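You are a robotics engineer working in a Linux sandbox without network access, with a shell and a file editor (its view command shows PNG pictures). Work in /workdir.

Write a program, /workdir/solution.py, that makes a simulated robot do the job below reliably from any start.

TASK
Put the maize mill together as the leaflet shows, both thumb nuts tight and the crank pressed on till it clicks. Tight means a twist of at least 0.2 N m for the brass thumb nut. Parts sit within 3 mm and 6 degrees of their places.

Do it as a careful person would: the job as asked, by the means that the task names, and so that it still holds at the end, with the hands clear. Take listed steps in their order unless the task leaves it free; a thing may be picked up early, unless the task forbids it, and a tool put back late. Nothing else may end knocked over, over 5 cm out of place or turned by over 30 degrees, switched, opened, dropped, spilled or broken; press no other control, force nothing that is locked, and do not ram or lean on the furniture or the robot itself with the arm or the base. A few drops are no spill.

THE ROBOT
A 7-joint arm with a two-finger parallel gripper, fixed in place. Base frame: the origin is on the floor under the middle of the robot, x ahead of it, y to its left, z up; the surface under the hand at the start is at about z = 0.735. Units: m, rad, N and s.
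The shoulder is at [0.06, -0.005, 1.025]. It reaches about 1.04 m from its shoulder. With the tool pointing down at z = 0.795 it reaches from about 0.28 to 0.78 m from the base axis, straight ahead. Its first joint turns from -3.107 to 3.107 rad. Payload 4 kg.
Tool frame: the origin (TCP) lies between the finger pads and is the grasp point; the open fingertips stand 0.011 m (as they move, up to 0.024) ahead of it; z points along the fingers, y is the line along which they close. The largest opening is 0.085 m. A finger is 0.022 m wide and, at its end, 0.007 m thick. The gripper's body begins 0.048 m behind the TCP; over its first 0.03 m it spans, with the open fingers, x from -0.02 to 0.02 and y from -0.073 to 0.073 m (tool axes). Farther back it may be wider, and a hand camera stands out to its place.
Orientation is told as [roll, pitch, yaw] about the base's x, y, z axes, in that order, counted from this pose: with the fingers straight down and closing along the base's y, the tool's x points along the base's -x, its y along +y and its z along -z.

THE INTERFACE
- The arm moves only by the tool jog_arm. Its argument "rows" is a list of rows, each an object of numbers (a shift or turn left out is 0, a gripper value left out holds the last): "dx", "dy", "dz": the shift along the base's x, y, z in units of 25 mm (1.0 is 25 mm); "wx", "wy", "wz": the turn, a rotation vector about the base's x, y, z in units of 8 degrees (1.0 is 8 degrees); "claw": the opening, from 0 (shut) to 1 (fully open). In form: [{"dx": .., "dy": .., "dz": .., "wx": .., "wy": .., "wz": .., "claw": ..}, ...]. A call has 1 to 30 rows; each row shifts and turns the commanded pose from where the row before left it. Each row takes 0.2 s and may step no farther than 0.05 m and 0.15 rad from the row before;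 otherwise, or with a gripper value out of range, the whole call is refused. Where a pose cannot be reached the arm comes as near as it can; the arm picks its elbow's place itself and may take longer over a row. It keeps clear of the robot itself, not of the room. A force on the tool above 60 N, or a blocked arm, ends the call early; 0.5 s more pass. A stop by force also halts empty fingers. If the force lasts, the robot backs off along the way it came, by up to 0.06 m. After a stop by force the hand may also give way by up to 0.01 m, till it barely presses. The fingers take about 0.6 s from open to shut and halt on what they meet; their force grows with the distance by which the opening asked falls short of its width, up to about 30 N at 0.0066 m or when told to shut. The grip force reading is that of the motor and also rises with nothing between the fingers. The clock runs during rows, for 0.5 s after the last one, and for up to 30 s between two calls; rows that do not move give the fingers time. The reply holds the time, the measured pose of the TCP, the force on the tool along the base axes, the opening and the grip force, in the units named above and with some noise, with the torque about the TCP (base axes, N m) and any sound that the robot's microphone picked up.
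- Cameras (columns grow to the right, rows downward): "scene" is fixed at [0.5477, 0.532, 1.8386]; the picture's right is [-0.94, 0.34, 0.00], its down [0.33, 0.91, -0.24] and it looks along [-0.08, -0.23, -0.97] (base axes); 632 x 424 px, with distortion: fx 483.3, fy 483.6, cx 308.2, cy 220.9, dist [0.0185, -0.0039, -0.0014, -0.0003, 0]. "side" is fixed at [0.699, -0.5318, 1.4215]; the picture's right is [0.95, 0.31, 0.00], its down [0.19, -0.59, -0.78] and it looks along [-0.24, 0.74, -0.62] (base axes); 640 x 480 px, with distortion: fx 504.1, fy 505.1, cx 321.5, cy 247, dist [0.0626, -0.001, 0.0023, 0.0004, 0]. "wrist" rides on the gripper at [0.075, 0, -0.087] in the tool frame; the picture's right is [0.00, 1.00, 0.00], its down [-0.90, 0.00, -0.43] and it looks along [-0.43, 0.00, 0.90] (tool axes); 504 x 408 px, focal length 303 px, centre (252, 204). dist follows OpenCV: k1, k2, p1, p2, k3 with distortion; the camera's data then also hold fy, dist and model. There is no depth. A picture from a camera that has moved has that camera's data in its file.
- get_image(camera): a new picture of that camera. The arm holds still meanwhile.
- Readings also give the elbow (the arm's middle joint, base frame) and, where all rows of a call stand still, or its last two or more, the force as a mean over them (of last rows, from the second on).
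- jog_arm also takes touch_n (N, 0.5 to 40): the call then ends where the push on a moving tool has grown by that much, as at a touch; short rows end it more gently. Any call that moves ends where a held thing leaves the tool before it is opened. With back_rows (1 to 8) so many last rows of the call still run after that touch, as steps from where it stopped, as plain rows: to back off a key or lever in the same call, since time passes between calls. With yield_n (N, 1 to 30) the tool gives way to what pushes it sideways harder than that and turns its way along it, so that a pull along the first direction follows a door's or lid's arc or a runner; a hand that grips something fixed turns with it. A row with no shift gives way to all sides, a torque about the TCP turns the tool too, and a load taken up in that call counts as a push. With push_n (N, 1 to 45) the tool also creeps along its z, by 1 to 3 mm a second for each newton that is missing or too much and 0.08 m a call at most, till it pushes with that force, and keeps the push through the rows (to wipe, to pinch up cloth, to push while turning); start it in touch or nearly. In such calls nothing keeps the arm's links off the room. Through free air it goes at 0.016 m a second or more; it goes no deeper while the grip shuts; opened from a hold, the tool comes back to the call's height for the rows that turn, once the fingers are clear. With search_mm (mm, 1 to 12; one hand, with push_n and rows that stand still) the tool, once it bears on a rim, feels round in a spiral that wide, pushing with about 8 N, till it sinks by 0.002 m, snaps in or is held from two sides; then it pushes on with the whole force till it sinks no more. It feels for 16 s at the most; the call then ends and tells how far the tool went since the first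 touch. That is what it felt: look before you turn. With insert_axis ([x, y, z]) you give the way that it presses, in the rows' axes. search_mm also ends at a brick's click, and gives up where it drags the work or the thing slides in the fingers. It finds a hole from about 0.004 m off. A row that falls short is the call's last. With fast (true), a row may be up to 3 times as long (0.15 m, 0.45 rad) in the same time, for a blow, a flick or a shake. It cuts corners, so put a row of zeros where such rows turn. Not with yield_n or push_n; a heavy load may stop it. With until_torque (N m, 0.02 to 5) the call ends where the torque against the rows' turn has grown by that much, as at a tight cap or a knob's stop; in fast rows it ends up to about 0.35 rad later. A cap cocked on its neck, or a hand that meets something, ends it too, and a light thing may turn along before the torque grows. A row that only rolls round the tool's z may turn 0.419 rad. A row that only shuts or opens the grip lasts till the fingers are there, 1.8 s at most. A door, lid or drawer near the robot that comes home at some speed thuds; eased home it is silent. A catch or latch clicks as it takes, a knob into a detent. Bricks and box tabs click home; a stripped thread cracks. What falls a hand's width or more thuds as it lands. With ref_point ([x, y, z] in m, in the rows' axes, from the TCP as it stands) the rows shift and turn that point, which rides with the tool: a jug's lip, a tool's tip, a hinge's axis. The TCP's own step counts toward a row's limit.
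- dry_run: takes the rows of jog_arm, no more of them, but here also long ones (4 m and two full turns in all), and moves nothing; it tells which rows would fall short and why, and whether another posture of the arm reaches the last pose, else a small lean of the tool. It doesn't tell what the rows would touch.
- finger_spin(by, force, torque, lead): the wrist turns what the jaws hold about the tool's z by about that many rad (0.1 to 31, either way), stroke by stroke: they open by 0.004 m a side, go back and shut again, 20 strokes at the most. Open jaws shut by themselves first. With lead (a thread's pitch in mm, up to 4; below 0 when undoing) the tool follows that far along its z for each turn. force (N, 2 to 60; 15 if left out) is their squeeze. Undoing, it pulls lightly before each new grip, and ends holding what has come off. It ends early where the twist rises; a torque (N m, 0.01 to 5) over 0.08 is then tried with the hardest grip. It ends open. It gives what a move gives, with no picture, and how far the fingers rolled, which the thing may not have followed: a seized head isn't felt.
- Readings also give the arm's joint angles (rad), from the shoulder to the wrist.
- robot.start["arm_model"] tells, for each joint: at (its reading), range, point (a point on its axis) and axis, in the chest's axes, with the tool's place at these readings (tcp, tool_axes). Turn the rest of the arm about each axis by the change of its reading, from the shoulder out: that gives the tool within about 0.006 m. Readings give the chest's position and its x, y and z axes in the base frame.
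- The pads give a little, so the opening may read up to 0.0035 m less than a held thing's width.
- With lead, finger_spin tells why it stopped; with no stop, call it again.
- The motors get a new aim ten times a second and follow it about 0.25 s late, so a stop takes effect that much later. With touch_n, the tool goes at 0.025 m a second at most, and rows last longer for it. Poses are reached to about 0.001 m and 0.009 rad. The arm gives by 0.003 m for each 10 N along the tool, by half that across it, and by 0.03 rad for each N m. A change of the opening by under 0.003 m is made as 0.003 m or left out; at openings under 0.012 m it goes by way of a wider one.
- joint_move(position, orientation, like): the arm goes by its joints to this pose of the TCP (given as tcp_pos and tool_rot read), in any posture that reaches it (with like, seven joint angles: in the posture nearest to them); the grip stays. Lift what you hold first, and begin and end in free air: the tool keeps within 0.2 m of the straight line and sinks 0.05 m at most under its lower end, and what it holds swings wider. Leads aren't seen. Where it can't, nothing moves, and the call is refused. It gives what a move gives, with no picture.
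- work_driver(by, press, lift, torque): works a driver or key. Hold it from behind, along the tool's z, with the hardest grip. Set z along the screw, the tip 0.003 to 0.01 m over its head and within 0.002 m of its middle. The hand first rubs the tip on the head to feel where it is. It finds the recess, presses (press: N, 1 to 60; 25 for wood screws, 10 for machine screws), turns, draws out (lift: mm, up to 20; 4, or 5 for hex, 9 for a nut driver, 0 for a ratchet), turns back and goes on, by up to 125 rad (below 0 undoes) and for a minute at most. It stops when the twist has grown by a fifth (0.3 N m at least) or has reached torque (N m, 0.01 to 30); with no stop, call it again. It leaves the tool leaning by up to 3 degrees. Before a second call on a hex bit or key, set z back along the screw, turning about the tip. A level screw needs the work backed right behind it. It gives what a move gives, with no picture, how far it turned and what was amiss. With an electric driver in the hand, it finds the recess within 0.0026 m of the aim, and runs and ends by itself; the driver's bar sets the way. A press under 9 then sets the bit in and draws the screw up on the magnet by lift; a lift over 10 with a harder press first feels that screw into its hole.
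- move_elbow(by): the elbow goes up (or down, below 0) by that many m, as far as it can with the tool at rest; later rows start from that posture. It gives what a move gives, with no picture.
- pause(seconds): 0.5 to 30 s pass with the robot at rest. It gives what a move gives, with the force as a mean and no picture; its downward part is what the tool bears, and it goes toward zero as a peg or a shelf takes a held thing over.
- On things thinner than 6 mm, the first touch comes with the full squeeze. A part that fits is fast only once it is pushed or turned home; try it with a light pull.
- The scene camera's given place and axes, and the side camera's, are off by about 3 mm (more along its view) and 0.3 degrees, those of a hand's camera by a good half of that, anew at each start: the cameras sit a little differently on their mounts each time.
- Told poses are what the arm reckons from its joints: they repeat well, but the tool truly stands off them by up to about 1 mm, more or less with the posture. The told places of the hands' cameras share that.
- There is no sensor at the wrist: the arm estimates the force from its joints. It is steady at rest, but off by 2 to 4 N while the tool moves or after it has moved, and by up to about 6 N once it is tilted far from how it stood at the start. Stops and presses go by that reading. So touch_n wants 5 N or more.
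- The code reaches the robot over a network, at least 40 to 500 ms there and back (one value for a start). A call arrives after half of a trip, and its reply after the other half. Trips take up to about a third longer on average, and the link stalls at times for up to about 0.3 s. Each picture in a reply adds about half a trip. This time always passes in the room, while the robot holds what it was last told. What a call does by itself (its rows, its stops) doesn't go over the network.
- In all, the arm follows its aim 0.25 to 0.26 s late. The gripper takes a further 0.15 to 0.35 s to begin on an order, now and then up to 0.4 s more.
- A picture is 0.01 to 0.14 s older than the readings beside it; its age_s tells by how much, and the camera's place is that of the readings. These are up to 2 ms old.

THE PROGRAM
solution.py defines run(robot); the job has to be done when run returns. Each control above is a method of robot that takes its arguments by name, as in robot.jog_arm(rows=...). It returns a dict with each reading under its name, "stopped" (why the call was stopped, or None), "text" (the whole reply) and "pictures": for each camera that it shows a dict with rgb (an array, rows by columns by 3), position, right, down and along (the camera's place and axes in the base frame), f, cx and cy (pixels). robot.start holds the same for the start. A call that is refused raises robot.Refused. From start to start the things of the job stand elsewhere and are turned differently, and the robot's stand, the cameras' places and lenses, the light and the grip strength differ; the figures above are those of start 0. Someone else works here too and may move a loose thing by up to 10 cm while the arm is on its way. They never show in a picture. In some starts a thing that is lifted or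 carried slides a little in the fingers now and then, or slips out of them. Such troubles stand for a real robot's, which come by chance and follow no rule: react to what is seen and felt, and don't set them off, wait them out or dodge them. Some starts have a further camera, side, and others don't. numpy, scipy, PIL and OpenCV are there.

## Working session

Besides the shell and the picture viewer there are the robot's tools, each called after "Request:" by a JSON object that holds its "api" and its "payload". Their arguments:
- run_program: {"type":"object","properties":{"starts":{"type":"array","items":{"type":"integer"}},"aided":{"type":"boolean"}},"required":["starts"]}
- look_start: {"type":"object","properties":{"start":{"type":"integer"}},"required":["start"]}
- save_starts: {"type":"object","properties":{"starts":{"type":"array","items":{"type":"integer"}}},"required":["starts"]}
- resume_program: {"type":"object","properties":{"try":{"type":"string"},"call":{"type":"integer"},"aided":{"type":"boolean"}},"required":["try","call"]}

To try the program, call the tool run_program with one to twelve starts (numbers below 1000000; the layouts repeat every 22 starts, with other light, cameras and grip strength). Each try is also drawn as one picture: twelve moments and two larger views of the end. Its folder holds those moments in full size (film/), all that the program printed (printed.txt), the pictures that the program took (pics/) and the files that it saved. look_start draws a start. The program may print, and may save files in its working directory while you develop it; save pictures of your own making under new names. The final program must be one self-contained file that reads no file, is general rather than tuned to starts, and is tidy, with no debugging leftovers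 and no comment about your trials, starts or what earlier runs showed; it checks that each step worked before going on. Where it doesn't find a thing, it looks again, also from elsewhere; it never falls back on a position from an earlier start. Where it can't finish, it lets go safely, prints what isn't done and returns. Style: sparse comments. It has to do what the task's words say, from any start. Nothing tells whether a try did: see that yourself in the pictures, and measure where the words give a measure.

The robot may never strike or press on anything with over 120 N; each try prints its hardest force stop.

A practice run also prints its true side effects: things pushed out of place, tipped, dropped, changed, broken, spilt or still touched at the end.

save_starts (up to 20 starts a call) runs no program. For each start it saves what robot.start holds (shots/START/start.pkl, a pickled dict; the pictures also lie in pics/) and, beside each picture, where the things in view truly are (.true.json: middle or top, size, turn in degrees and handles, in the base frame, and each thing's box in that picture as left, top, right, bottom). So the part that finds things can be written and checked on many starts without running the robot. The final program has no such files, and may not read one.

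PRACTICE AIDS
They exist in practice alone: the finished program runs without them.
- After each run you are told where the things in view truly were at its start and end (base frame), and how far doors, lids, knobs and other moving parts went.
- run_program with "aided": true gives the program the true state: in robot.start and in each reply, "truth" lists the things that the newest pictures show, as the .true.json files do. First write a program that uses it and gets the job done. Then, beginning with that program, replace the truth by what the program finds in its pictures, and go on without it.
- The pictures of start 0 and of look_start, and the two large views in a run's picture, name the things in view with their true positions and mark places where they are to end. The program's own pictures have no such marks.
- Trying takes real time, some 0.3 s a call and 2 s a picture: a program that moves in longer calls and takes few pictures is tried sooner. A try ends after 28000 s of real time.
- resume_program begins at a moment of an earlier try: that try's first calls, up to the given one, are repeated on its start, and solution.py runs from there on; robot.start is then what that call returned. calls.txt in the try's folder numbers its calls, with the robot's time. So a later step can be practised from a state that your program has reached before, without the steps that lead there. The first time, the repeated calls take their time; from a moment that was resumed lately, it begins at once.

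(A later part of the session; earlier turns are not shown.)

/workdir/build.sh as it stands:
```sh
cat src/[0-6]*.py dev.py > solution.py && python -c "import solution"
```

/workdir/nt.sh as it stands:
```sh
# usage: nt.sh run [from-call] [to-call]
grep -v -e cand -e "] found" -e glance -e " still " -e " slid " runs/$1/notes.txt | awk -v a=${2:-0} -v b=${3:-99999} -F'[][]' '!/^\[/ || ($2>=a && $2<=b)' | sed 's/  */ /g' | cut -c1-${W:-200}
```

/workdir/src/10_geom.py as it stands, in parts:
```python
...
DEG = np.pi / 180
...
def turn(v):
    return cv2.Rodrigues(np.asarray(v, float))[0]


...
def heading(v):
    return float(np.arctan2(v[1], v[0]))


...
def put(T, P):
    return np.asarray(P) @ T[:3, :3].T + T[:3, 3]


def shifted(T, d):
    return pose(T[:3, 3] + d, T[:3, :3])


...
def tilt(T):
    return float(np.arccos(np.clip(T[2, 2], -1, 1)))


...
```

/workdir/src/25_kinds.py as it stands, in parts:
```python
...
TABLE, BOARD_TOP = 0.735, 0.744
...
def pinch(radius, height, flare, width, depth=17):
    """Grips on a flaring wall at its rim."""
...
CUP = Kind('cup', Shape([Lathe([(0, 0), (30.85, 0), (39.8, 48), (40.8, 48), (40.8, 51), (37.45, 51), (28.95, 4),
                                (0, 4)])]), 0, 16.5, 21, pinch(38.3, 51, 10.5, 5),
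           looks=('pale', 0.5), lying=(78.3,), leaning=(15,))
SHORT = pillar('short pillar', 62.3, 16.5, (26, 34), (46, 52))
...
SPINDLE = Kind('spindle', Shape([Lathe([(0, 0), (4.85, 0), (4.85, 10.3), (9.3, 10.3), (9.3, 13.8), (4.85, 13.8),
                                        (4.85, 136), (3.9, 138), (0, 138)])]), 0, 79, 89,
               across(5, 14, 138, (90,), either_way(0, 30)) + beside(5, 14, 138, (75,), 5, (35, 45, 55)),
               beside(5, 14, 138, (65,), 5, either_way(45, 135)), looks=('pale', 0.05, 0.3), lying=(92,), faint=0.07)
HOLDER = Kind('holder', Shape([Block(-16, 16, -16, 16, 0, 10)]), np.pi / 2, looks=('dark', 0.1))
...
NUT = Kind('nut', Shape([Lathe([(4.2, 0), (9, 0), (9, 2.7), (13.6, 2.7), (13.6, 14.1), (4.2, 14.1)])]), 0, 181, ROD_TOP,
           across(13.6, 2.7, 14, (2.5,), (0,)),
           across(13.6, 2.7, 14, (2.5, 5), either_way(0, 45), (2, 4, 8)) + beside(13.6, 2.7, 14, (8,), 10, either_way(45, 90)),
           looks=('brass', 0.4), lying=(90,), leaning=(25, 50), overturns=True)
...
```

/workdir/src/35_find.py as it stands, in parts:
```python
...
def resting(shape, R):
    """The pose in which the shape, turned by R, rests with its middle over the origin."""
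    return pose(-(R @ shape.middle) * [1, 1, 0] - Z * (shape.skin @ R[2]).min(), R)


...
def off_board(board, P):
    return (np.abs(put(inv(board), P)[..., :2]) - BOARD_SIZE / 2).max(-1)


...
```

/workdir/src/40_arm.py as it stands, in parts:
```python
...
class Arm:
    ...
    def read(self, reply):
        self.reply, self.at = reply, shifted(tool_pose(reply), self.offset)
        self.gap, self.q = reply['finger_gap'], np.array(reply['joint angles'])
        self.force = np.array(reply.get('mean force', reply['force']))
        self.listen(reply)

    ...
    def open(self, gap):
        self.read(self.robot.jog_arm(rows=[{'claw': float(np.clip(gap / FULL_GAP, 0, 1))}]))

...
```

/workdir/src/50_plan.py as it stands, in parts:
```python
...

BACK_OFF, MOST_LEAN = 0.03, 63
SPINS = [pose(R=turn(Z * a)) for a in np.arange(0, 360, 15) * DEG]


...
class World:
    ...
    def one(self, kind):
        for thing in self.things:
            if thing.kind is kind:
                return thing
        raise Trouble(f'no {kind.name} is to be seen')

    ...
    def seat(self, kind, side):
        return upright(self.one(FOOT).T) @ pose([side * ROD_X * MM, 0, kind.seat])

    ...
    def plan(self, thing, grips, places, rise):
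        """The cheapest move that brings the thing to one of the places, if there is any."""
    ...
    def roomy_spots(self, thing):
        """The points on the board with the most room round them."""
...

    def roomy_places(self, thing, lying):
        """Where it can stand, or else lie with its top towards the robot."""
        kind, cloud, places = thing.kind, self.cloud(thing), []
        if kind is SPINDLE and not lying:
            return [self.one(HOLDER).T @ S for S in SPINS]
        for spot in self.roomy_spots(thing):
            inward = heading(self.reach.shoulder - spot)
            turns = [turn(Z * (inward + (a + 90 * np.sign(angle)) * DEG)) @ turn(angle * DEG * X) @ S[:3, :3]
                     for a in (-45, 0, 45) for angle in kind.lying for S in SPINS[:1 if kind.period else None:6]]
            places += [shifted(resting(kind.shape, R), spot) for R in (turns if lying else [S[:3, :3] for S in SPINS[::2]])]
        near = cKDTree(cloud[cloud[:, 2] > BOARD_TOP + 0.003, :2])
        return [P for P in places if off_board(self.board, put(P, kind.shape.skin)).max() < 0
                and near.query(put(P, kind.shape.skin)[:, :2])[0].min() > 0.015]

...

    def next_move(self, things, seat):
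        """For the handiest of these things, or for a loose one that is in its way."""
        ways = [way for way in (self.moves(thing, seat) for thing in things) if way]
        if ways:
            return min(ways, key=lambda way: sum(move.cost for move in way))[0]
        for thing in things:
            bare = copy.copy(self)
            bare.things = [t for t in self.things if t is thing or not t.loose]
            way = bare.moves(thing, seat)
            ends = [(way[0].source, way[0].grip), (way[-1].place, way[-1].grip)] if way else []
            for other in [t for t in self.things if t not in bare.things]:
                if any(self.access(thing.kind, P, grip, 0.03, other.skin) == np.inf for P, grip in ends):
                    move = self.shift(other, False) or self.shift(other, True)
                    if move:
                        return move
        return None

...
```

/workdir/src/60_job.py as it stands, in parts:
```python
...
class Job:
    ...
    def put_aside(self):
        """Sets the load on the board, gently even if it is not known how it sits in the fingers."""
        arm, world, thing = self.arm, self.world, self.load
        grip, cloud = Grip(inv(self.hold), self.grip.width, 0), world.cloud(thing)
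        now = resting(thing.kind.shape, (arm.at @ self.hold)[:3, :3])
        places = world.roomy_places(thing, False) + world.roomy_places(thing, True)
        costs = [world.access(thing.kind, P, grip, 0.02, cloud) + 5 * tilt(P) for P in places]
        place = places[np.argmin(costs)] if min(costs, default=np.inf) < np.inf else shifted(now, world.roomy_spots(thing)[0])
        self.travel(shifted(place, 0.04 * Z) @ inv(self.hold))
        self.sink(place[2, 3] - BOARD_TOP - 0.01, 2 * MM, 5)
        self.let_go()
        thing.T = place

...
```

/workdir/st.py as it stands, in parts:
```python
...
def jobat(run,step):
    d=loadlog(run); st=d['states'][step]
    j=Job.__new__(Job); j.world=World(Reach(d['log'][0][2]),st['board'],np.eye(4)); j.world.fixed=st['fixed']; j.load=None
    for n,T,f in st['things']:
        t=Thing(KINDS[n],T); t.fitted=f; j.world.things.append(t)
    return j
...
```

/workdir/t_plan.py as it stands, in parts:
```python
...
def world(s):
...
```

```bash
cd /workdir && python - <<'E'
p='src/50_plan.py'; s=open(p).read()
a=s.index("    def roomy_places("); b=s.index("    def next_move(")
s=s[:a]+'''    def roomy_places(self, thing, rest):
        """Where it can stand, lie with its top towards the robot, or stay upside down."""
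        kind, cloud, places = thing.kind, self.cloud(thing), []
        if kind is SPINDLE and rest == STANDING:
            return [self.one(HOLDER).T @ S for S in SPINS]
        for spot in self.roomy_spots(thing):
            inward = heading(self.reach.shoulder - spot)
            turns = {STANDING: [S[:3, :3] for S in SPINS[::2]],
                     LYING: [turn(Z * (inward + (a + 90 * np.sign(angle)) * DEG)) @ turn(angle * DEG * X) @ S[:3, :3]
                             for a in (-45, 0, 45) for angle in kind.lying for S in SPINS[:1 if kind.period else None:6]],
                     OVERTURNED: [(S @ kind.flip)[:3, :3] for S in SPINS[::2] if kind.overturns and thing.T[2, 2] < -0.5]}
            places += [shifted(resting(kind.shape, R), spot) for R in turns[rest]]
        near = cKDTree(cloud[cloud[:, 2] > BOARD_TOP + 0.003, :2])
        return [P for P in places if off_board(self.board, put(P, kind.shape.skin)).max() < 0
                and near.query(put(P, kind.shape.skin)[:, :2])[0].min() > 0.015]

    def shift(self, thing, rest):
        return self.plan(thing, [*thing.kind.grips, *thing.kind.spare], self.roomy_places(thing, rest), 0.02)

    def moves(self, thing, seat, detours=(STANDING, LYING, OVERTURNED)):
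        """The moves that bring the thing to its seat: directly, or by way of roomier places, ever nearer to standing."""
        kind, was = thing.kind, thing.T
        move = self.plan(thing, kind.grips, [seat @ S for S in SPINS[::12 if kind.period else 1]],
                         kind.mouth - kind.seat + 0.012)
        if move:
            move.final = True
            return [move]
        for n, rest in enumerate(detours):
            move = self.shift(thing, rest)
            if move:
                thing.T = move.place
                further = self.moves(thing, seat, detours[:n])
                thing.T = was
                if further:
                    return [move, *further]
        return []

'''+s[b:]
s=s.replace("self.shift(other, False) or self.shift(other, True)","self.shift(other, STANDING) or self.shift(other, LYING)")
s=s.replace("BACK_OFF, MOST_LEAN = 0.03, 63\n","BACK_OFF, MOST_LEAN = 0.03, 63\nSTANDING, LYING, OVERTURNED = range(3)\n")
open(p,'w').write(s)
p='src/60_job.py'; s=open(p).read()
s=s.replace("world.roomy_places(thing, False) + world.roomy_places(thing, True)","world.roomy_places(thing, STANDING) + world.roomy_places(thing, LYING)")
open(p,'w').write(s)
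p='src/25_kinds.py'; s=open(p).read()
s=s.replace("pinch(38.3, 51, 10.5, 5),\n           looks","pinch(38.3, 51, 10.5, 5),\n           pinch(38.3, 51, 10.5, 5, 10), looks")
open(p,'w').write(s)
E
sh build.sh; cat > t1.py <<'E'
from st import *
for run in ('013_start59','013_start62','013_start75'):
  j=jobat(run,0); w=j.world
  for kind in (NUT,CUP):
    t=w.one(kind); was=t.T; t0=time.time(); out=[]
    if kind is NUT: t.T=t.T@kind.flip
    else:
        m=w.shift(t,LYING); out.append(m and round(m.cost,1))
        if m: t.T=m.place
    t1=time.time(); way=w.moves(t,w.seat(kind,1 if kind is NUT else 0)); out+=['tilt',round(tilt(t.T)/DEG),[(round(float(x.cost),1),round(tilt(x.place)/DEG)) for x in way],round(time.time()-t1)]
    t.T=was; print(run,kind.name,*out,flush=True)
E
python t1.py
```

```text
013_start59 nut tilt 180 [(12.1, 90), (11.9, 0), (6.3, 0)] 12
013_start59 cup 7.7 tilt 78 [(6.6, 0)] 0
013_start62 nut tilt 180 [(13.5, 90), (11.9, 0), (6.6, 0)] 9
013_start62 cup 7.7 tilt 78 [(6.4, 0)] 0
013_start75 nut tilt 180 [] 31
013_start75 cup 7.7 tilt 78 [(6.6, 0)] 0
```

```bash
cd /workdir && echo '{"p":0.2,"prelude":[0.5,0.4,0.4,0.3]}' > stress && sh build.sh && python -m pyflakes solution.py 2>/dev/null | head; ls resume.json stop_at 2>&1
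```

```text
ls: cannot access 'resume.json': No such file or directory
ls: cannot access 'stop_at': No such file or directory
```

Request:
{"api": "run_program", "payload": {"starts": [111,113,114,115,116,118,120,121,123,126,127,129]}}

```text
start 111: the program ran to its end; ended at 1721 s after 781 calls; force stops 0; side effects: none; picture: runs/014_start111/film.png
truly, at the start (base frame, m): mill foot middle [0.512, 0.136, 0.843], turned -177.0 degrees; enamel meal cup middle [0.403, 0.281, 0.769], turned 37.0 degrees; mill chamber middle [0.677, 0.465, 0.758], turned -111.0 degrees; grinding ring middle [0.413, 0.418, 0.759], turned 119.0 degrees; mill spindle middle [0.663, -0.265, 0.813], turned -90.0 degrees; grinding cone middle [0.397, 0.5, 0.769], turned -153.0 degrees; mill hopper middle [0.659, -0.046, 0.772], turned -147.0 degrees; mill bridge middle [0.533, -0.16, 0.755], turned -93.0 degrees; short mill pillar middle [0.37, 0.162, 0.775], turned -164.0 degrees; long mill pillar middle [0.543, 0.375, 0.785], turned -90.0 degrees; short mill pillar middle [0.596, 0.234, 0.775], turned 58.0 degrees; long mill pillar middle [0.543, 0.505, 0.785], turned -90.0 degrees; mill crank middle [0.549, -0.326, 0.752], turned -9.0 degrees; brass thumb nut middle [0.454, 0.003, 0.751], turned 149.0 degrees; brass thumb nut middle [0.379, -0.214, 0.751], turned -23.0 degrees; mill parts board middle [0.538, 0.12, 0.745], turned -90.0 degrees
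truly, at the end (base frame, m): mill foot middle [0.512, 0.136, 0.843], turned -177.0 degrees; enamel meal cup middle [0.513, 0.134, 0.786], turned 63.0 degrees; mill chamber middle [0.516, 0.239, 0.774], turned 25.0 degrees; grinding ring middle [0.406, 0.399, 0.759], turned -120.0 degrees; mill spindle middle [0.663, -0.265, 0.813], turned -90.0 degrees; grinding cone middle [0.397, 0.5, 0.769], turned -153.0 degrees; mill hopper middle [0.633, -0.118, 0.782], turned -118.0 degrees; mill bridge middle [0.533, -0.16, 0.755], turned -93.0 degrees; short mill pillar middle [0.437, 0.131, 0.792], turned -104.0 degrees; long mill pillar middle [0.543, 0.375, 0.785], turned -90.0 degrees; short mill pillar middle [0.587, 0.14, 0.792], turned -151.0 degrees; long mill pillar middle [0.543, 0.505, 0.785], turned -90.0 degrees; mill crank middle [0.549, -0.326, 0.752], turned -9.0 degrees; brass thumb nut middle [0.546, -0.002, 0.757], turned -45.0 degrees; brass thumb nut middle [0.379, -0.214, 0.751], turned -23.0 degrees; meter cupboard door middle [0.89, 0.449, 1.18], turned to 0.0 degrees (shut 0.0, open 105.0)
truly, parts that move: meter cupboard door turns from 0 (shut) to 105 (open) degrees: 0 at the start, 0 to 0 on the way, 0 at the end
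Stopped: no chamber is to be seen
Not fitted: chamber, ring, spindle, cone, hopper, long pillar, long pillar, bridge, nut, nut, crank

start 113: the program ran to its end; ended at 1828 s after 1042 calls; force stops 0; side effects: none; picture: runs/014_start113/film.png
truly, at the start (base frame, m): mill foot middle [0.58, 0.084, 0.843], turned -140.0 degrees; enamel meal cup middle [0.454, 0.254, 0.769], turned -14.0 degrees; mill chamber middle [0.748, 0.381, 0.758], turned 15.0 degrees; grinding ring middle [0.447, 0.357, 0.759], turned 51.0 degrees; mill spindle middle [0.716, -0.333, 0.813], turned -91.0 degrees; grinding cone middle [0.495, 0.484, 0.769], turned -71.0 degrees; mill hopper middle [0.706, -0.251, 0.772], turned 174.0 degrees; mill bridge middle [0.588, -0.225, 0.755], turned -94.0 degrees; short mill pillar middle [0.737, 0.066, 0.775], turned -83.0 degrees; long mill pillar middle [0.608, 0.309, 0.785], turned -91.0 degrees; short mill pillar middle [0.611, 0.251, 0.775], turned -101.0 degrees; long mill pillar middle [0.611, 0.439, 0.785], turned -91.0 degrees; mill crank middle [0.483, -0.327, 0.756], turned 134.0 degrees; brass thumb nut middle [0.419, -0.134, 0.748], turned 178.0 degrees; brass thumb nut middle [0.501, -0.226, 0.751], turned -123.0 degrees; mill parts board middle [0.598, 0.055, 0.745], turned -91.0 degrees
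truly, at the end (base frame, m): mill foot middle [0.58, 0.084, 0.843], turned -140.0 degrees; enamel meal cup middle [0.58, 0.084, 0.786], turned -74.0 degrees; mill chamber middle [0.58, 0.084, 0.837], turned 40.0 degrees; grinding ring middle [0.58, 0.083, 0.848], turned 40.0 degrees; mill spindle middle [0.581, 0.083, 0.892], turned -20.0 degrees; grinding cone middle [0.581, 0.083, 0.862], turned -103.0 degrees; mill hopper middle [0.58, 0.083, 0.879], turned -130.0 degrees; mill bridge middle [0.565, 0.009, 0.772], turned -4.0 degrees; short mill pillar middle [0.523, 0.036, 0.792], turned -87.0 degrees; long mill pillar middle [0.637, 0.132, 0.874], turned -7.0 degrees; short mill pillar middle [0.638, 0.132, 0.792], turned 39.0 degrees; long mill pillar middle [0.523, 0.035, 0.874], turned -95.0 degrees; mill crank middle [0.483, -0.327, 0.756], turned 134.0 degrees; brass thumb nut middle [0.419, -0.134, 0.748], turned 179.0 degrees; brass thumb nut middle [0.501, -0.226, 0.751], turned -123.0 degrees; meter cupboard door middle [0.94, 0.399, 1.18], turned to 0.0 degrees (shut 0.0, open 105.0)
truly, parts that move: meter cupboard door turns from 0 (shut) to 105 (open) degrees: 0 at the start, 0 to 0 on the way, 0 at the end
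Stopped: no bridge is to be seen
Not fitted: bridge, nut, nut, crank

start 114: the program ran to its end; ended at 1757 s after 939 calls; force stops 0; side effects: none; picture: runs/014_start114/film.png
truly, at the start (base frame, m): mill foot middle [0.475, 0.421, 0.843], turned -135.0 degrees; enamel meal cup middle [0.246, 0.412, 0.769], turned -72.0 degrees; mill chamber middle [0.313, 0.739, 0.758], turned -6.0 degrees; grinding ring middle [0.131, 0.528, 0.759], turned -86.0 degrees; mill spindle middle [0.762, 0.246, 0.813], turned -45.0 degrees; grinding cone middle [0.028, 0.634, 0.769], turned 93.0 degrees; mill hopper middle [0.614, 0.359, 0.772], turned -45.0 degrees; mill bridge middle [0.651, 0.233, 0.755], turned 30.0 degrees; short mill pillar middle [0.057, 0.719, 0.766], turned 138.0 degrees; long mill pillar middle [0.225, 0.614, 0.785], turned -45.0 degrees; short mill pillar middle [0.143, 0.762, 0.775], turned 81.0 degrees; long mill pillar middle [0.133, 0.706, 0.785], turned -45.0 degrees; mill crank middle [0.535, 0.128, 0.756], turned -77.0 degrees; brass thumb nut middle [0.363, 0.559, 0.751], turned 23.0 degrees; brass thumb nut middle [0.368, 0.332, 0.751], turned -169.0 degrees; mill parts board middle [0.402, 0.43, 0.745], turned -45.0 degrees
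truly, at the end (base frame, m): mill foot middle [0.475, 0.421, 0.843], turned -135.0 degrees; enamel meal cup middle [0.476, 0.421, 0.786], turned -29.0 degrees; mill chamber middle [0.476, 0.421, 0.837], turned 45.0 degrees; grinding ring middle [0.476, 0.422, 0.848], turned -135.0 degrees; mill spindle middle [0.475, 0.421, 0.892], turned -15.0 degrees; grinding cone middle [0.475, 0.422, 0.862], turned -147.0 degrees; mill hopper middle [0.476, 0.422, 0.879], turned -32.0 degrees; mill bridge middle [0.475, 0.421, 0.926], turned 45.0 degrees; short mill pillar middle [0.422, 0.369, 0.792], turned 106.0 degrees; long mill pillar middle [0.422, 0.368, 0.874], turned -75.0 degrees; short mill pillar middle [0.529, 0.475, 0.792], turned 70.0 degrees; long mill pillar middle [0.528, 0.474, 0.874], turned -90.0 degrees; mill crank middle [0.446, 0.392, 0.968], turned -135.0 degrees; brass thumb nut middle [0.422, 0.368, 0.932], turned 1.0 degrees; brass thumb nut middle [0.528, 0.474, 0.932], turned -20.0 degrees; mill parts board middle [0.402, 0.43, 0.745], turned -45.0 degrees
truly, parts that move: meter cupboard door turns from 0 (shut) to 105 (open) degrees: 0 at the start, 0 to 0 on the way, 0 at the end

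start 115: the program ran to its end; ended at 148 s after 66 calls; force stops 0; side effects: none; picture: runs/014_start115/film.png
truly, at the start (base frame, m): mill foot middle [0.535, -0.013, 0.843], turned 90.0 degrees; enamel meal cup middle [0.709, 0.051, 0.769], turned -174.0 degrees; mill chamber middle [0.687, 0.315, 0.758], turned 161.0 degrees; grinding ring middle [0.458, 0.238, 0.759], turned 81.0 degrees; mill spindle middle [0.657, -0.419, 0.813], turned -91.0 degrees; grinding cone middle [0.438, 0.393, 0.769], turned -27.0 degrees; mill hopper middle [0.637, -0.234, 0.772], turned -91.0 degrees; mill bridge middle [0.528, -0.362, 0.755], turned -152.0 degrees; short mill pillar middle [0.477, 0.158, 0.775], turned 17.0 degrees; long mill pillar middle [0.553, 0.223, 0.785], turned -91.0 degrees; short mill pillar middle [0.627, -0.011, 0.775], turned 86.0 degrees; long mill pillar middle [0.556, 0.353, 0.785], turned -91.0 degrees; mill crank middle [0.348, -0.029, 0.756], turned 84.0 degrees; brass thumb nut middle [0.403, -0.444, 0.751], turned -97.0 degrees; brass thumb nut middle [0.396, -0.256, 0.751], turned -59.0 degrees
truly, at the end (base frame, m): mill foot middle [0.535, -0.013, 0.843], turned 90.0 degrees; enamel meal cup middle [0.709, 0.051, 0.769], turned -174.0 degrees; mill chamber middle [0.687, 0.315, 0.758], turned 161.0 degrees; grinding ring middle [0.458, 0.238, 0.759], turned 81.0 degrees; mill spindle middle [0.657, -0.419, 0.813], turned -91.0 degrees; grinding cone middle [0.438, 0.393, 0.769], turned -27.0 degrees; mill hopper middle [0.637, -0.234, 0.772], turned -91.0 degrees; mill bridge middle [0.528, -0.362, 0.755], turned -152.0 degrees; short mill pillar middle [0.477, 0.158, 0.775], turned 17.0 degrees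; long mill pillar middle [0.553, 0.223, 0.785], turned -91.0 degrees; short mill pillar middle [0.627, -0.011, 0.775], turned 86.0 degrees; long mill pillar middle [0.556, 0.353, 0.785], turned -91.0 degrees; mill crank middle [0.348, -0.029, 0.756], turned 84.0 degrees; brass thumb nut middle [0.487, -0.27, 0.757], turned 103.0 degrees; brass thumb nut middle [0.396, -0.256, 0.751], turned -59.0 degrees; mill parts board middle [0.542, -0.032, 0.745], turned -91.0 degrees
truly, parts that move: meter cupboard door turns from 0 (shut) to 105 (open) degrees: 0 at the start, 0 to 0 on the way, 0 at the end
Stopped: the arm was stopped on its way
Stopped: the arm was stopped on its way
Not fitted: cup, short pillar, short pillar, chamber, ring, spindle, cone, hopper, long pillar, long pillar, bridge, nut, nut, crank

start 116: the program ran to its end; ended at 78 s after 29 calls; force stops 0; side effects: none; picture: runs/014_start116/film.png
truly, at the start (base frame, m): mill foot middle [0.469, 0.021, 0.843], turned -128.0 degrees; enamel meal cup middle [0.633, 0.106, 0.769], turned 95.0 degrees; mill chamber middle [0.723, 0.313, 0.757], turned 160.0 degrees; grinding ring middle [0.384, 0.303, 0.759], turned 103.0 degrees; mill spindle middle [0.663, -0.365, 0.813], turned -90.0 degrees; grinding cone middle [0.378, 0.437, 0.769], turned 92.0 degrees; mill hopper middle [0.677, -0.047, 0.772], turned 179.0 degrees; mill bridge middle [0.569, -0.272, 0.755], turned -8.0 degrees; short mill pillar middle [0.354, 0.388, 0.766], turned 74.0 degrees; long mill pillar middle [0.543, 0.275, 0.785], turned -90.0 degrees; short mill pillar middle [0.374, 0.186, 0.775], turned 26.0 degrees; long mill pillar middle [0.543, 0.405, 0.785], turned -90.0 degrees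; mill crank middle [0.575, -0.146, 0.756], turned 10.0 degrees; brass thumb nut middle [0.358, -0.139, 0.744], turned -87.0 degrees; brass thumb nut middle [0.697, -0.262, 0.751], turned 158.0 degrees; mill parts board middle [0.538, 0.02, 0.745], turned -90.0 degrees
truly, at the end (base frame, m): mill foot middle [0.469, 0.021, 0.843], turned -128.0 degrees; enamel meal cup middle [0.633, 0.106, 0.769], turned 95.0 degrees; mill chamber middle [0.723, 0.313, 0.757], turned 160.0 degrees; grinding ring middle [0.384, 0.303, 0.759], turned 103.0 degrees; mill spindle middle [0.663, -0.365, 0.813], turned -90.0 degrees; grinding cone middle [0.378, 0.437, 0.769], turned 92.0 degrees; mill hopper middle [0.677, -0.047, 0.772], turned 179.0 degrees; mill bridge middle [0.569, -0.272, 0.755], turned -8.0 degrees; short mill pillar middle [0.354, 0.388, 0.766], turned 74.0 degrees; long mill pillar middle [0.543, 0.275, 0.785], turned -90.0 degrees; short mill pillar middle [0.374, 0.186, 0.775], turned 26.0 degrees; long mill pillar middle [0.543, 0.405, 0.785], turned -90.0 degrees; mill crank middle [0.575, -0.146, 0.756], turned 10.0 degrees; brass thumb nut middle [0.358, -0.139, 0.744], turned -87.0 degrees; brass thumb nut middle [0.697, -0.262, 0.751], turned 158.0 degrees; mill parts board middle [0.538, 0.02, 0.745], turned -90.0 degrees
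truly, parts that move: meter cupboard door turns from 0 (shut) to 105 (open) degrees: 0 at the start, 0 to 0 on the way, 0 at the end
Stopped: the arm was stopped on its way
Stopped: the arm was stopped on its way
Not fitted: cup, short pillar, short pillar, chamber, ring, spindle, cone, hopper, long pillar, long pillar, bridge, nut, nut, crank

start 118: the program ran to its end; ended at 181 s after 78 calls; force stops 0; side effects: none; picture: runs/014_start118/film.png
truly, at the start (base frame, m): mill foot middle [0.442, 0.418, 0.843], turned -45.0 degrees; enamel meal cup middle [0.195, 0.416, 0.769], turned -34.0 degrees; mill chamber middle [0.257, 0.76, 0.758], turned 33.0 degrees; grinding ring middle [0.161, 0.533, 0.759], turned -20.0 degrees; mill spindle middle [0.787, 0.217, 0.813], turned -45.0 degrees; grinding cone middle [0.067, 0.566, 0.769], turned 53.0 degrees; mill hopper middle [0.584, 0.293, 0.772], turned -61.0 degrees; mill bridge middle [0.668, 0.147, 0.755], turned -40.0 degrees; short mill pillar middle [0.357, 0.291, 0.775], turned -60.0 degrees; long mill pillar middle [0.253, 0.589, 0.785], turned -45.0 degrees; short mill pillar middle [0.281, 0.36, 0.775], turned 117.0 degrees; long mill pillar middle [0.162, 0.682, 0.785], turned -45.0 degrees; mill crank middle [0.557, 0.128, 0.756], turned 162.0 degrees; brass thumb nut middle [0.754, 0.248, 0.751], turned 173.0 degrees; brass thumb nut middle [0.475, 0.256, 0.751], turned 163.0 degrees; mill parts board middle [0.428, 0.404, 0.745], turned -45.0 degrees
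truly, at the end (base frame, m): mill foot middle [0.442, 0.418, 0.843], turned -45.0 degrees; enamel meal cup middle [0.195, 0.416, 0.769], turned -34.0 degrees; mill chamber middle [0.257, 0.76, 0.758], turned 33.0 degrees; grinding ring middle [0.153, 0.525, 0.759], turned -89.0 degrees; mill spindle middle [0.787, 0.217, 0.813], turned -45.0 degrees; grinding cone middle [0.067, 0.566, 0.769], turned 53.0 degrees; mill hopper middle [0.584, 0.293, 0.772], turned -61.0 degrees; mill bridge middle [0.668, 0.147, 0.755], turned -40.0 degrees; short mill pillar middle [0.357, 0.291, 0.775], turned -60.0 degrees; long mill pillar middle [0.253, 0.589, 0.785], turned -45.0 degrees; short mill pillar middle [0.281, 0.36, 0.775], turned 117.0 degrees; long mill pillar middle [0.162, 0.682, 0.785], turned -45.0 degrees; mill crank middle [0.557, 0.128, 0.756], turned 162.0 degrees; brass thumb nut middle [0.517, 0.212, 0.757], turned 162.0 degrees; brass thumb nut middle [0.475, 0.256, 0.751], turned 163.0 degrees; mill parts board middle [0.428, 0.404, 0.745], turned -45.0 degrees
truly, parts that move: meter cupboard door turns from 0 (shut) to 105 (open) degrees: 0 at the start, 0 to 0 on the way, 0 at the end
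Stopped: the arm was stopped on its way
Not fitted: cup, short pillar, short pillar, chamber, ring, spindle, cone, hopper, long pillar, long pillar, bridge, nut, nut, crank

start 120: the program ran to its end; ended at 2565 s after 1277 calls; force stops 0; side effects: none; picture: runs/014_start120/film.png
truly, at the start (base frame, m): mill foot middle [0.451, 0.409, 0.843], turned -45.0 degrees; enamel meal cup middle [0.286, 0.347, 0.769], turned 112.0 degrees; mill chamber middle [0.324, 0.663, 0.758], turned -41.0 degrees; grinding ring middle [0.189, 0.535, 0.759], turned 55.0 degrees; mill spindle middle [0.798, 0.211, 0.813], turned -45.0 degrees; grinding cone middle [0.089, 0.639, 0.769], turned -118.0 degrees; mill hopper middle [0.642, 0.332, 0.772], turned -112.0 degrees; mill bridge middle [0.675, 0.139, 0.755], turned -46.0 degrees; short mill pillar middle [0.295, 0.605, 0.775], turned 126.0 degrees; long mill pillar middle [0.26, 0.578, 0.785], turned -45.0 degrees; short mill pillar middle [0.247, 0.767, 0.775], turned 24.0 degrees; long mill pillar middle [0.168, 0.67, 0.785], turned -45.0 degrees; mill crank middle [0.41, 0.198, 0.752], turned -130.0 degrees; brass thumb nut middle [0.395, 0.299, 0.751], turned 102.0 degrees; brass thumb nut middle [0.48, 0.095, 0.744], turned -22.0 degrees; mill parts board middle [0.437, 0.395, 0.745], turned -45.0 degrees
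truly, at the end (base frame, m): mill foot middle [0.451, 0.409, 0.843], turned -45.0 degrees; enamel meal cup middle [0.452, 0.409, 0.786], turned -112.0 degrees; mill chamber middle [0.451, 0.409, 0.837], turned -45.0 degrees; grinding ring middle [0.45, 0.408, 0.848], turned 138.0 degrees; mill spindle middle [0.451, 0.408, 0.892], turned -15.0 degrees; grinding cone middle [0.451, 0.408, 0.862], turned -103.0 degrees; mill hopper middle [0.4, 0.623, 0.781], turned 172.0 degrees; mill bridge middle [0.675, 0.139, 0.755], turned -46.0 degrees; short mill pillar middle [0.398, 0.462, 0.792], turned -54.0 degrees; long mill pillar middle [0.137, 0.56, 0.785], turned -45.0 degrees; short mill pillar middle [0.504, 0.356, 0.792], turned 15.0 degrees; long mill pillar middle [0.168, 0.67, 0.785], turned -45.0 degrees; mill crank middle [0.409, 0.198, 0.752], turned -130.0 degrees; brass thumb nut middle [0.395, 0.299, 0.751], turned 102.0 degrees; brass thumb nut middle [0.479, 0.095, 0.744], turned -22.0 degrees; meter cupboard door middle [0.453, 0.876, 1.18], turned to 0.0 degrees (shut 0.0, open 105.0)
truly, parts that move: meter cupboard door turns from 0 (shut) to 105 (open) degrees: 0 at the start, 0 to 0 on the way, 0 at the end
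Stopped: no hopper is to be seen
Not fitted: hopper, long pillar, long pillar, bridge, nut, nut, crank

start 121: the program ran to its end; ended at 1692 s after 917 calls; force stops 0; side effects: none; picture: runs/014_start121/film.png
truly, at the start (base frame, m): mill foot middle [0.447, 0.477, 0.843], turned -44.0 degrees; enamel meal cup middle [0.225, 0.487, 0.769], turned -61.0 degrees; mill chamber middle [0.293, 0.746, 0.758], turned 123.0 degrees; grinding ring middle [0.149, 0.598, 0.759], turned 48.0 degrees; mill spindle middle [0.798, 0.287, 0.813], turned -44.0 degrees; grinding cone middle [0.068, 0.678, 0.769], turned -82.0 degrees; mill hopper middle [0.676, 0.369, 0.772], turned 33.0 degrees; mill bridge middle [0.662, 0.231, 0.755], turned -34.0 degrees; short mill pillar middle [0.353, 0.439, 0.775], turned -84.0 degrees; long mill pillar middle [0.252, 0.642, 0.785], turned -44.0 degrees; short mill pillar middle [0.41, 0.628, 0.775], turned 66.0 degrees; long mill pillar middle [0.158, 0.732, 0.785], turned -44.0 degrees; mill crank middle [0.617, 0.106, 0.756], turned 82.0 degrees; brass thumb nut middle [0.526, 0.151, 0.751], turned 43.0 degrees; brass thumb nut middle [0.527, 0.287, 0.751], turned 10.0 degrees; mill parts board middle [0.433, 0.463, 0.745], turned -44.0 degrees
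truly, at the end (base frame, m): mill foot middle [0.447, 0.477, 0.843], turned -44.0 degrees; enamel meal cup middle [0.448, 0.477, 0.786], turned 46.0 degrees; mill chamber middle [0.447, 0.477, 0.837], turned 136.0 degrees; grinding ring middle [0.37, 0.476, 0.776], turned 128.0 degrees; mill spindle middle [0.798, 0.287, 0.813], turned -44.0 degrees; grinding cone middle [0.068, 0.678, 0.769], turned -82.0 degrees; mill hopper middle [0.676, 0.369, 0.772], turned 33.0 degrees; mill bridge middle [0.662, 0.231, 0.755], turned -34.0 degrees; short mill pillar middle [0.393, 0.529, 0.792], turned -68.0 degrees; long mill pillar middle [0.252, 0.642, 0.785], turned -44.0 degrees; short mill pillar middle [0.501, 0.426, 0.792], turned 138.0 degrees; long mill pillar middle [0.158, 0.732, 0.785], turned -44.0 degrees; mill crank middle [0.617, 0.106, 0.756], turned 82.0 degrees; brass thumb nut middle [0.526, 0.151, 0.751], turned 43.0 degrees; brass thumb nut middle [0.527, 0.287, 0.751], turned 10.0 degrees
truly, parts that move: meter cupboard door turns from 0 (shut) to 105 (open) degrees: 0 at the start, 0 to 0 on the way, 0 at the end
Stopped: the arm was stopped on its way
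Not fitted: ring, spindle, cone, hopper, long pillar, long pillar, bridge, nut, nut, crank

start 123: the program ran to its end; ended at 1872 s after 891 calls; force stops 0; side effects: none; picture: runs/014_start123/film.png
truly, at the start (base frame, m): mill foot middle [0.319, 0.429, 0.843], turned -113.0 degrees; enamel meal cup middle [0.395, 0.621, 0.768], turned -145.0 degrees; mill chamber middle [0.261, 0.71, 0.758], turned -172.0 degrees; grinding ring middle [0.098, 0.527, 0.759], turned -133.0 degrees; mill spindle middle [0.743, 0.203, 0.813], turned -44.0 degrees; grinding cone middle [0.011, 0.546, 0.769], turned 174.0 degrees; mill hopper middle [0.457, 0.233, 0.772], turned -158.0 degrees; mill bridge middle [0.617, 0.142, 0.755], turned 95.0 degrees; short mill pillar middle [0.09, 0.441, 0.775], turned 19.0 degrees; long mill pillar middle [0.201, 0.564, 0.785], turned -44.0 degrees; short mill pillar middle [0.131, 0.418, 0.775], turned 80.0 degrees; long mill pillar middle [0.108, 0.655, 0.785], turned -44.0 degrees; mill crank middle [0.425, 0.083, 0.751], turned 146.0 degrees; brass thumb nut middle [0.545, 0.401, 0.751], turned 24.0 degrees; brass thumb nut middle [0.677, 0.237, 0.751], turned 130.0 degrees
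truly, at the end (base frame, m): mill foot middle [0.319, 0.429, 0.843], turned -113.0 degrees; enamel meal cup middle [0.319, 0.428, 0.786], turned -159.0 degrees; mill chamber middle [0.319, 0.428, 0.837], turned -114.0 degrees; grinding ring middle [0.319, 0.428, 0.848], turned -113.0 degrees; mill spindle middle [0.319, 0.428, 0.892], turned 37.0 degrees; grinding cone middle [0.32, 0.428, 0.862], turned 157.0 degrees; mill hopper middle [0.318, 0.429, 0.879], turned -89.0 degrees; mill bridge middle [0.319, 0.428, 0.926], turned 67.0 degrees; short mill pillar middle [0.289, 0.36, 0.792], turned 146.0 degrees; long mill pillar middle [0.289, 0.36, 0.874], turned -54.0 degrees; short mill pillar middle [0.348, 0.498, 0.792], turned 165.0 degrees; long mill pillar middle [0.348, 0.497, 0.874], turned -69.0 degrees; mill crank middle [0.335, 0.466, 0.968], turned 67.0 degrees; brass thumb nut middle [0.289, 0.36, 0.932], turned 71.0 degrees; brass thumb nut middle [0.349, 0.497, 0.932], turned -180.0 degrees; mill parts board middle [0.38, 0.383, 0.745], turned -44.0 degrees
truly, parts that move: meter cupboard door turns from 0 (shut) to 105 (open) degrees: 0 at the start, 0 to 0 on the way, 0 at the end

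start 126: the program ran to its end; ended at 2278 s after 1061 calls; force stops 0; side effects: mill crank is still touched; picture: runs/014_start126/film.png
truly, at the start (base frame, m): mill foot middle [0.567, -0.006, 0.843], turned -47.0 degrees; enamel meal cup middle [0.62, 0.225, 0.769], turned -102.0 degrees; mill chamber middle [0.648, 0.404, 0.758], turned 49.0 degrees; grinding ring middle [0.395, 0.311, 0.759], turned -29.0 degrees; mill spindle middle [0.654, -0.37, 0.813], turned -91.0 degrees; grinding cone middle [0.401, 0.417, 0.769], turned -41.0 degrees; mill hopper middle [0.651, -0.222, 0.772], turned -176.0 degrees; mill bridge middle [0.553, -0.257, 0.755], turned 100.0 degrees; short mill pillar middle [0.37, 0.103, 0.775], turned -49.0 degrees; long mill pillar middle [0.542, 0.271, 0.785], turned -91.0 degrees; short mill pillar middle [0.451, 0.19, 0.775], turned 35.0 degrees; long mill pillar middle [0.544, 0.401, 0.785], turned -91.0 degrees; mill crank middle [0.366, -0.29, 0.756], turned -91.0 degrees; brass thumb nut middle [0.393, 0.013, 0.751], turned -82.0 degrees; brass thumb nut middle [0.462, -0.196, 0.751], turned -106.0 degrees; mill parts board middle [0.534, 0.016, 0.745], turned -91.0 degrees
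truly, at the end (base frame, m): mill foot middle [0.568, -0.006, 0.843], turned -47.0 degrees; enamel meal cup middle [0.568, -0.005, 0.786], turned -149.0 degrees; mill chamber middle [0.568, -0.006, 0.837], turned -47.0 degrees; grinding ring middle [0.569, -0.005, 0.848], turned -47.0 degrees; mill spindle middle [0.569, -0.006, 0.892], turned -93.0 degrees; grinding cone middle [0.569, -0.006, 0.862], turned 42.0 degrees; mill hopper middle [0.568, -0.005, 0.879], turned -148.0 degrees; mill bridge middle [0.568, -0.006, 0.926], turned 133.0 degrees; short mill pillar middle [0.619, -0.061, 0.792], turned 128.0 degrees; long mill pillar middle [0.517, 0.05, 0.874], turned -167.0 degrees; short mill pillar middle [0.517, 0.049, 0.792], turned 168.0 degrees; long mill pillar middle [0.619, -0.061, 0.874], turned 177.0 degrees; mill crank middle [0.141, -0.035, 0.112], turned 126.0 degrees; brass thumb nut middle [0.618, -0.061, 0.932], turned -155.0 degrees; brass thumb nut middle [0.517, 0.049, 0.932], turned -143.0 degrees; meter cupboard door middle [0.89, 0.349, 1.18], turned to 0.0 degrees (shut 0.0, open 105.0)
truly, parts that move: meter cupboard door turns from 0 (shut) to 105 (open) degrees: 0 at the start, 0 to 0 on the way, 0 at the end
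Stopped: no crank is to be seen
Not fitted: crank

start 127: the program ran to its end; ended at 107 s after 52 calls; force stops 0; side effects: none; picture: runs/014_start127/film.png
truly, at the start (base frame, m): mill foot middle [0.574, 0.11, 0.843], turned 4.0 degrees; enamel meal cup middle [0.763, 0.19, 0.769], turned 105.0 degrees; mill chamber middle [0.769, 0.411, 0.758], turned -2.0 degrees; grinding ring middle [0.502, 0.351, 0.759], turned -65.0 degrees; mill spindle middle [0.728, -0.314, 0.813], turned -90.0 degrees; grinding cone middle [0.446, 0.489, 0.769], turned -46.0 degrees; mill hopper middle [0.703, -0.129, 0.772], turned -90.0 degrees; mill bridge middle [0.614, -0.254, 0.755], turned -154.0 degrees; short mill pillar middle [0.496, 0.208, 0.775], turned 52.0 degrees; long mill pillar middle [0.607, 0.326, 0.785], turned -90.0 degrees; short mill pillar middle [0.686, 0.481, 0.775], turned -161.0 degrees; long mill pillar middle [0.606, 0.456, 0.785], turned -90.0 degrees; mill crank middle [0.428, -0.328, 0.752], turned -90.0 degrees; brass thumb nut middle [0.515, -0.03, 0.751], turned 75.0 degrees; brass thumb nut middle [0.526, -0.105, 0.751], turned -19.0 degrees; mill parts board middle [0.602, 0.071, 0.745], turned -90.0 degrees
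truly, at the end (base frame, m): mill foot middle [0.574, 0.11, 0.843], turned 4.0 degrees; enamel meal cup middle [0.763, 0.19, 0.769], turned 105.0 degrees; mill chamber middle [0.769, 0.411, 0.758], turned -2.0 degrees; grinding ring middle [0.502, 0.351, 0.759], turned -65.0 degrees; mill spindle middle [0.728, -0.314, 0.813], turned -90.0 degrees; grinding cone middle [0.446, 0.489, 0.769], turned -46.0 degrees; mill hopper middle [0.632, -0.049, 0.781], turned -141.0 degrees; mill bridge middle [0.614, -0.254, 0.755], turned -154.0 degrees; short mill pillar middle [0.496, 0.208, 0.775], turned 52.0 degrees; long mill pillar middle [0.607, 0.326, 0.785], turned -90.0 degrees; short mill pillar middle [0.686, 0.481, 0.775], turned -161.0 degrees; long mill pillar middle [0.606, 0.456, 0.785], turned -90.0 degrees; mill crank middle [0.428, -0.328, 0.752], turned -90.0 degrees; brass thumb nut middle [0.515, -0.03, 0.751], turned 75.0 degrees; brass thumb nut middle [0.526, -0.105, 0.751], turned -19.0 degrees; mill parts board middle [0.602, 0.071, 0.745], turned -90.0 degrees
Stopped: the arm was stopped on its way
Stopped: the arm was stopped on its way
Not fitted: cup, short pillar, short pillar, chamber, ring, spindle, cone, hopper, long pillar, long pillar, bridge, nut, nut, crank

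start 129: the program ran to its end; ended at 1475 s after 715 calls; force stops 0; side effects: mill short1 on the floor; picture: runs/014_start129/film.png
truly, at the start (base frame, m): mill foot middle [0.394, 0.364, 0.843], turned -126.0 degrees; enamel meal cup middle [0.253, 0.406, 0.769], turned -54.0 degrees; mill chamber middle [0.293, 0.704, 0.758], turned -65.0 degrees; grinding ring middle [0.177, 0.509, 0.759], turned 123.0 degrees; mill spindle middle [0.833, 0.176, 0.813], turned -45.0 degrees; grinding cone middle [0.117, 0.561, 0.769], turned 46.0 degrees; mill hopper middle [0.679, 0.299, 0.772], turned -114.0 degrees; mill bridge middle [0.667, 0.158, 0.755], turned -48.0 degrees; short mill pillar middle [0.48, 0.534, 0.775], turned -14.0 degrees; long mill pillar middle [0.295, 0.543, 0.785], turned -45.0 degrees; short mill pillar middle [0.138, 0.428, 0.766], turned 117.0 degrees; long mill pillar middle [0.204, 0.635, 0.785], turned -45.0 degrees; mill crank middle [0.611, 0.055, 0.756], turned 41.0 degrees; brass thumb nut middle [0.539, 0.207, 0.751], turned 38.0 degrees; brass thumb nut middle [0.604, 0.356, 0.751], turned 33.0 degrees; mill parts board middle [0.472, 0.359, 0.745], turned -45.0 degrees
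truly, at the end (base frame, m): mill foot middle [0.394, 0.364, 0.843], turned -126.0 degrees; enamel meal cup middle [0.395, 0.363, 0.786], turned 2.0 degrees; mill chamber middle [0.293, 0.704, 0.758], turned -65.0 degrees; grinding ring middle [0.177, 0.509, 0.759], turned 123.0 degrees; mill spindle middle [0.833, 0.176, 0.813], turned -45.0 degrees; grinding cone middle [0.117, 0.561, 0.769], turned 46.0 degrees; mill hopper middle [0.511, 0.279, 0.782], turned 169.0 degrees; mill bridge middle [0.667, 0.158, 0.755], turned -48.0 degrees; short mill pillar middle [0.35, 0.303, 0.792], turned -36.0 degrees; long mill pillar middle [0.295, 0.543, 0.785], turned -45.0 degrees; short mill pillar middle [-0.163, 0.327, 0.01], turned -49.0 degrees; long mill pillar middle [0.204, 0.635, 0.785], turned -45.0 degrees; mill crank middle [0.611, 0.055, 0.756], turned 41.0 degrees; brass thumb nut middle [0.525, 0.179, 0.757], turned 154.0 degrees; brass thumb nut middle [0.604, 0.356, 0.751], turned 33.0 degrees; meter cupboard door middle [0.488, 0.841, 1.18], turned to 0.0 degrees (shut 0.0, open 105.0)
truly, parts that move: meter cupboard door turns from 0 (shut) to 105 (open) degrees: 0 at the start, 0 to 0 on the way, 0 at the end
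Stopped: no short pillar is to be seen
Not fitted: short pillar, chamber, ring, spindle, cone, hopper, long pillar, long pillar, bridge, nut, nut, crank
```

```bash
cd /workdir; for s in 115 116 118 127; do echo "== $s"; W=210 sh nt.sh 014_start$s 20 | grep -E "PRELUDE|halted|GIVEN|gripped|sink|TROUBLE" | tail -8; done; echo == 121; W=210 sh nt.sh 014_start121 | grep -E "PRELUDE|halted|GIVEN|DROP|PLAN|TROUBLE" | tail -42 | cut -c1-170
```

```text
== 115
[49] PRELUDE nut 1 None
[49] PRELUDE ring 0 [ 0.44 -0.33 0.77]
[52] halted reach [ 0.1 -2. -0.2] [ 0.43 1.03 -1.07 2.24 -1.61 -1.59 3.06] [ 2.24 -22.02 -1.8 ]
[52] PRELUDE failed the arm was stopped on its way
[64] halted reach [ 0.6 0.8 -0.9] [-1.11 1.27 -1.97 1.07 -1.66 -2.05 3.06] [ 3.2 38.73 -0.74]
[64] GIVEN UP the arm was stopped on its way
[66] halted reach [ 1. 0.6 -2.3] [-1.11 1.25 -1.96 1.06 -1.67 -2.06 3.06] [ -0.8 1.4 -41.9]
[66] GIVEN UP the arm was stopped on its way
== 116
[21] halted reach [-0.9 0.7 0.2] [ 3.06 -0.94 1.66 1.48 1.35 1.46 -1.38] [ 1.54 -84.48 -0.66]
[22] PRELUDE hopper 0 [ 0.61 -0.02 0.77]
[24] halted reach [-0.9 1.9 0.3] [ 3.06 -1.04 1.63 1.42 1.43 1.63 -1.31] [-74.94 167.43 121.46]
[24] PRELUDE failed the arm was stopped on its way
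[27] halted reach [-0.4 -0.7 0.3] [ 3.06 -1.04 1.63 1.42 1.43 1.63 -1.31] [ 98.28 -129.48 -23.97]
[27] GIVEN UP the arm was stopped on its way
[29] halted reach [0.7 1.5 0.3] [ 3.06 -1. 1.63 1.4 1.4 1.63 -1.28] [ 0.1 -0.5 -32.8]
[29] GIVEN UP the arm was stopped on its way
== 118
[50] PRELUDE ring 0 [0.17 0.53 0.77]
[65] gripped ring 46.40 47.00 36.90 [-0.27 1.65 -1.63]
[69] halted reach [ 0.1 1.2 -3.6] [ 1.98 0.75 0.29 2.07 -1.46 -0.46 3.06] [5.42 2.95 2.21]
[69] PRELUDE failed the arm was stopped on its way
[71] halted reach [ 0. 1.1 -3.6] [ 1.98 0.75 0.29 2.07 -1.47 -0.46 3.06] [ 0. 0. -5.81]
[71] GIVEN UP the arm was stopped on its way
[74] halted stopped in row 24: the force on the tool changed b [-0.6 -0.4 -2.2] [ 1.88 1.01 0.11 1.51 -2.33 -1.02 0.76] [ 1.02 -0.44 10.66]
[74] sink -10.00 False -0.12 [-0.6 -0.4 -2.2] [ 0.2 -0.43 -0.02] 46.40
== 127
[43] sink 20.57 False 25.74 [1.7 0.3 0.1] [ 0.01 -0.08 0.02] 3.50
[45] PRELUDE cup 0 [ 0.52 -0.2 0.77]
[47] halted reach [-0.2 1.1 -0.5] [ 3.06 -1.28 1.62 1.2 1.71 1.58 -1.43] [-28.16 -75.29 33.52]
[47] PRELUDE failed the arm was stopped on its way
[50] halted reach [ 1.7 0.7 -0.8] [ 3.06 -1.28 1.62 1.2 1.71 1.58 -1.43] [ 150.95 -212.55 -104.23]
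[50] GIVEN UP the arm was stopped on its way
[52] halted reach [ 0.1 0.7 -0.4] [ 3.06 -1.25 1.66 1.19 1.67 1.56 -1.42] [ -0.3 -1.7 -39.4]
[52] GIVEN UP the arm was stopped on its way
== 121
[162] halted stopped in row 11: the force on the tool changed b [-2.5 1.1 3.9] [ 1.03 1.18 -0.78 1.26 1.49 1.55 0.8 ] [ 1.46 -1.17 6.33]
[173] PLAN short pillar 1 True 6.79 lean 45.99 from [0.41 0.63 0.77] 0.02 to [0.5 0.43 0.76] 0.00
[191] DROP at row 9 [0.4455, 0.5689, 0.9671]
[191] halted test drop [-2.5 1.3 0.3] [ 0.6 0.9 -1.03 1.23 1.16 1.14 0.43] [-52.19 69.22 0.65]
[191] TROUBLE the short pillar slipped out of the fingers
[216] PLAN short pillar 1 False 7.41 lean 15.09 from [0.44 0.65 0.75] 89.99 to [0.27 0.48 0.75] 90.00
[233] DROP at row 10 [0.2963, 0.5161, 0.8308]
[233] halted test drop [-0.7 0.1 1.5] [ 0.75 0.87 -0.8 1.58 0.96 0.92 -1.22] [58.97 53.46 28.07]
[233] TROUBLE the short pillar slipped out of the fingers
[259] PLAN short pillar 1 False 7.91 lean 45.02 from [0.33 0.52 0.75] 90.02 to [0.43 0.29 0.74] 0.00
[279] DROP at row 3 [0.3469, 0.4242, 0.8691]
[279] halted test drop [-2.8 2. 1.8] [ 1.03 0.58 -0.33 1.98 1.29 0.71 -1.05] [-75.68 126.75 32.57]
[279] TROUBLE the short pillar slipped out of the fingers
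[329] PLAN short pillar 1 False 8.13 lean 29.97 from [0.33 0.47 0.75] 89.97 to [0.24 0.46 0.74] 0.00
[352] halted stopped in row 11: the force on the tool changed b [-3.2 2. 1.9] [1.9 1.21 0.07 1.64 1.19 1.36 0.31] [1.38 0.6 5.92]
[354] PLAN short pillar 1 True 6.06 lean 46.00 from [0.24 0.46 0.78] 0.00 to [0.5 0.43 0.76] 0.00
[388] halted stopped in row 10: the force on the tool changed b [ 1.9 -0.1 0. ] [ 0.35 1.05 -0.08 1.22 -0.8 1.17 -0.98] [0.47 1.18 5.88]
[399] PLAN chamber 0 True 7.06 lean 14.96 from [0.29 0.75 0.76] 0.04 to [0.45 0.48 0.82] 0.00
[427] halted stopped in row 11: the force on the tool changed b [-1.1 0.8 -0.1] [ 0.58 0.82 -0.39 1.39 0.15 0.79 0.68] [1.24 0.73 8.08]
[439] PLAN ring 0 False 6.71 lean 59.93 from [0.12 0.57 0.76] 179.92 to [0.44 0.31 0.77] 90.00
[457] DROP at row 3 [0.2416, 0.4723, 0.8092]
[457] halted test drop [-2.1 1.9 1. ] [ 1.17 0.96 -0.57 1.44 0.93 1.33 -2.06] [-207.35 160.09 -8.45]
[457] TROUBLE the ring slipped out of the fingers
[483] PLAN ring 0 False 6.87 lean 44.94 from [0.16 0.54 0.76] 179.94 to [0.23 0.48 0.77] 90.00
[507] halted stopped in row 9: the force on the tool changed by [-1.6 -0.4 1.7] [ 1.29 1.27 -0.59 0.96 0.94 1.82 -0.01] [0.62 1.2 5.69]
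[509] PLAN ring 0 False 6.75 lean 46.92 from [0.24 0.46 0.77] 90.00 to [0.17 0.53 0.74] 0.00
[532] halted stopped in row 11: the force on the tool changed b [-1.9 1.8 1.8] [ 1.47 1.2 -0.61 1.22 1.19 1.59 0.53] [1.34 0.04 5.87]
[534] PLAN ring 0 True 6.18 lean 0.00 from [0.17 0.53 0.76] 0.00 to [0.45 0.48 0.83] 0.00
[552] DROP at row 11 [0.404, 0.4645, 0.9219]
[552] halted test drop [-0.1 1.5 0.5] [ 0.53 0.92 -0.94 1.15 0.72 1.4 0.47] [ 0.25 -0.4 -1.65]
[552] TROUBLE the ring slipped out of the fingers
[601] TROUBLE no ring is to be seen
[649] TROUBLE no ring is to be seen
[686] halted reach [-0.4 0.7 -1.1] [ 0.22 1.14 0.54 0.09 -0.41 2.06 -2.46] [1.61 5.37 1.45]
[686] TROUBLE the arm was stopped on its way
[734] TROUBLE no ring is to be seen
[782] TROUBLE no ring is to be seen
[830] TROUBLE no ring is to be seen
[878] TROUBLE no ring is to be seen
[915] halted reach [ 0.1 -1.3 0.5] [ 0.26 1.13 0.93 0.13 -0.76 2.06 -2.44] [-1.66 30.24 1.39]
[915] TROUBLE the arm was stopped on its way
[915] GIVEN UP the arm was stopped on its way
```

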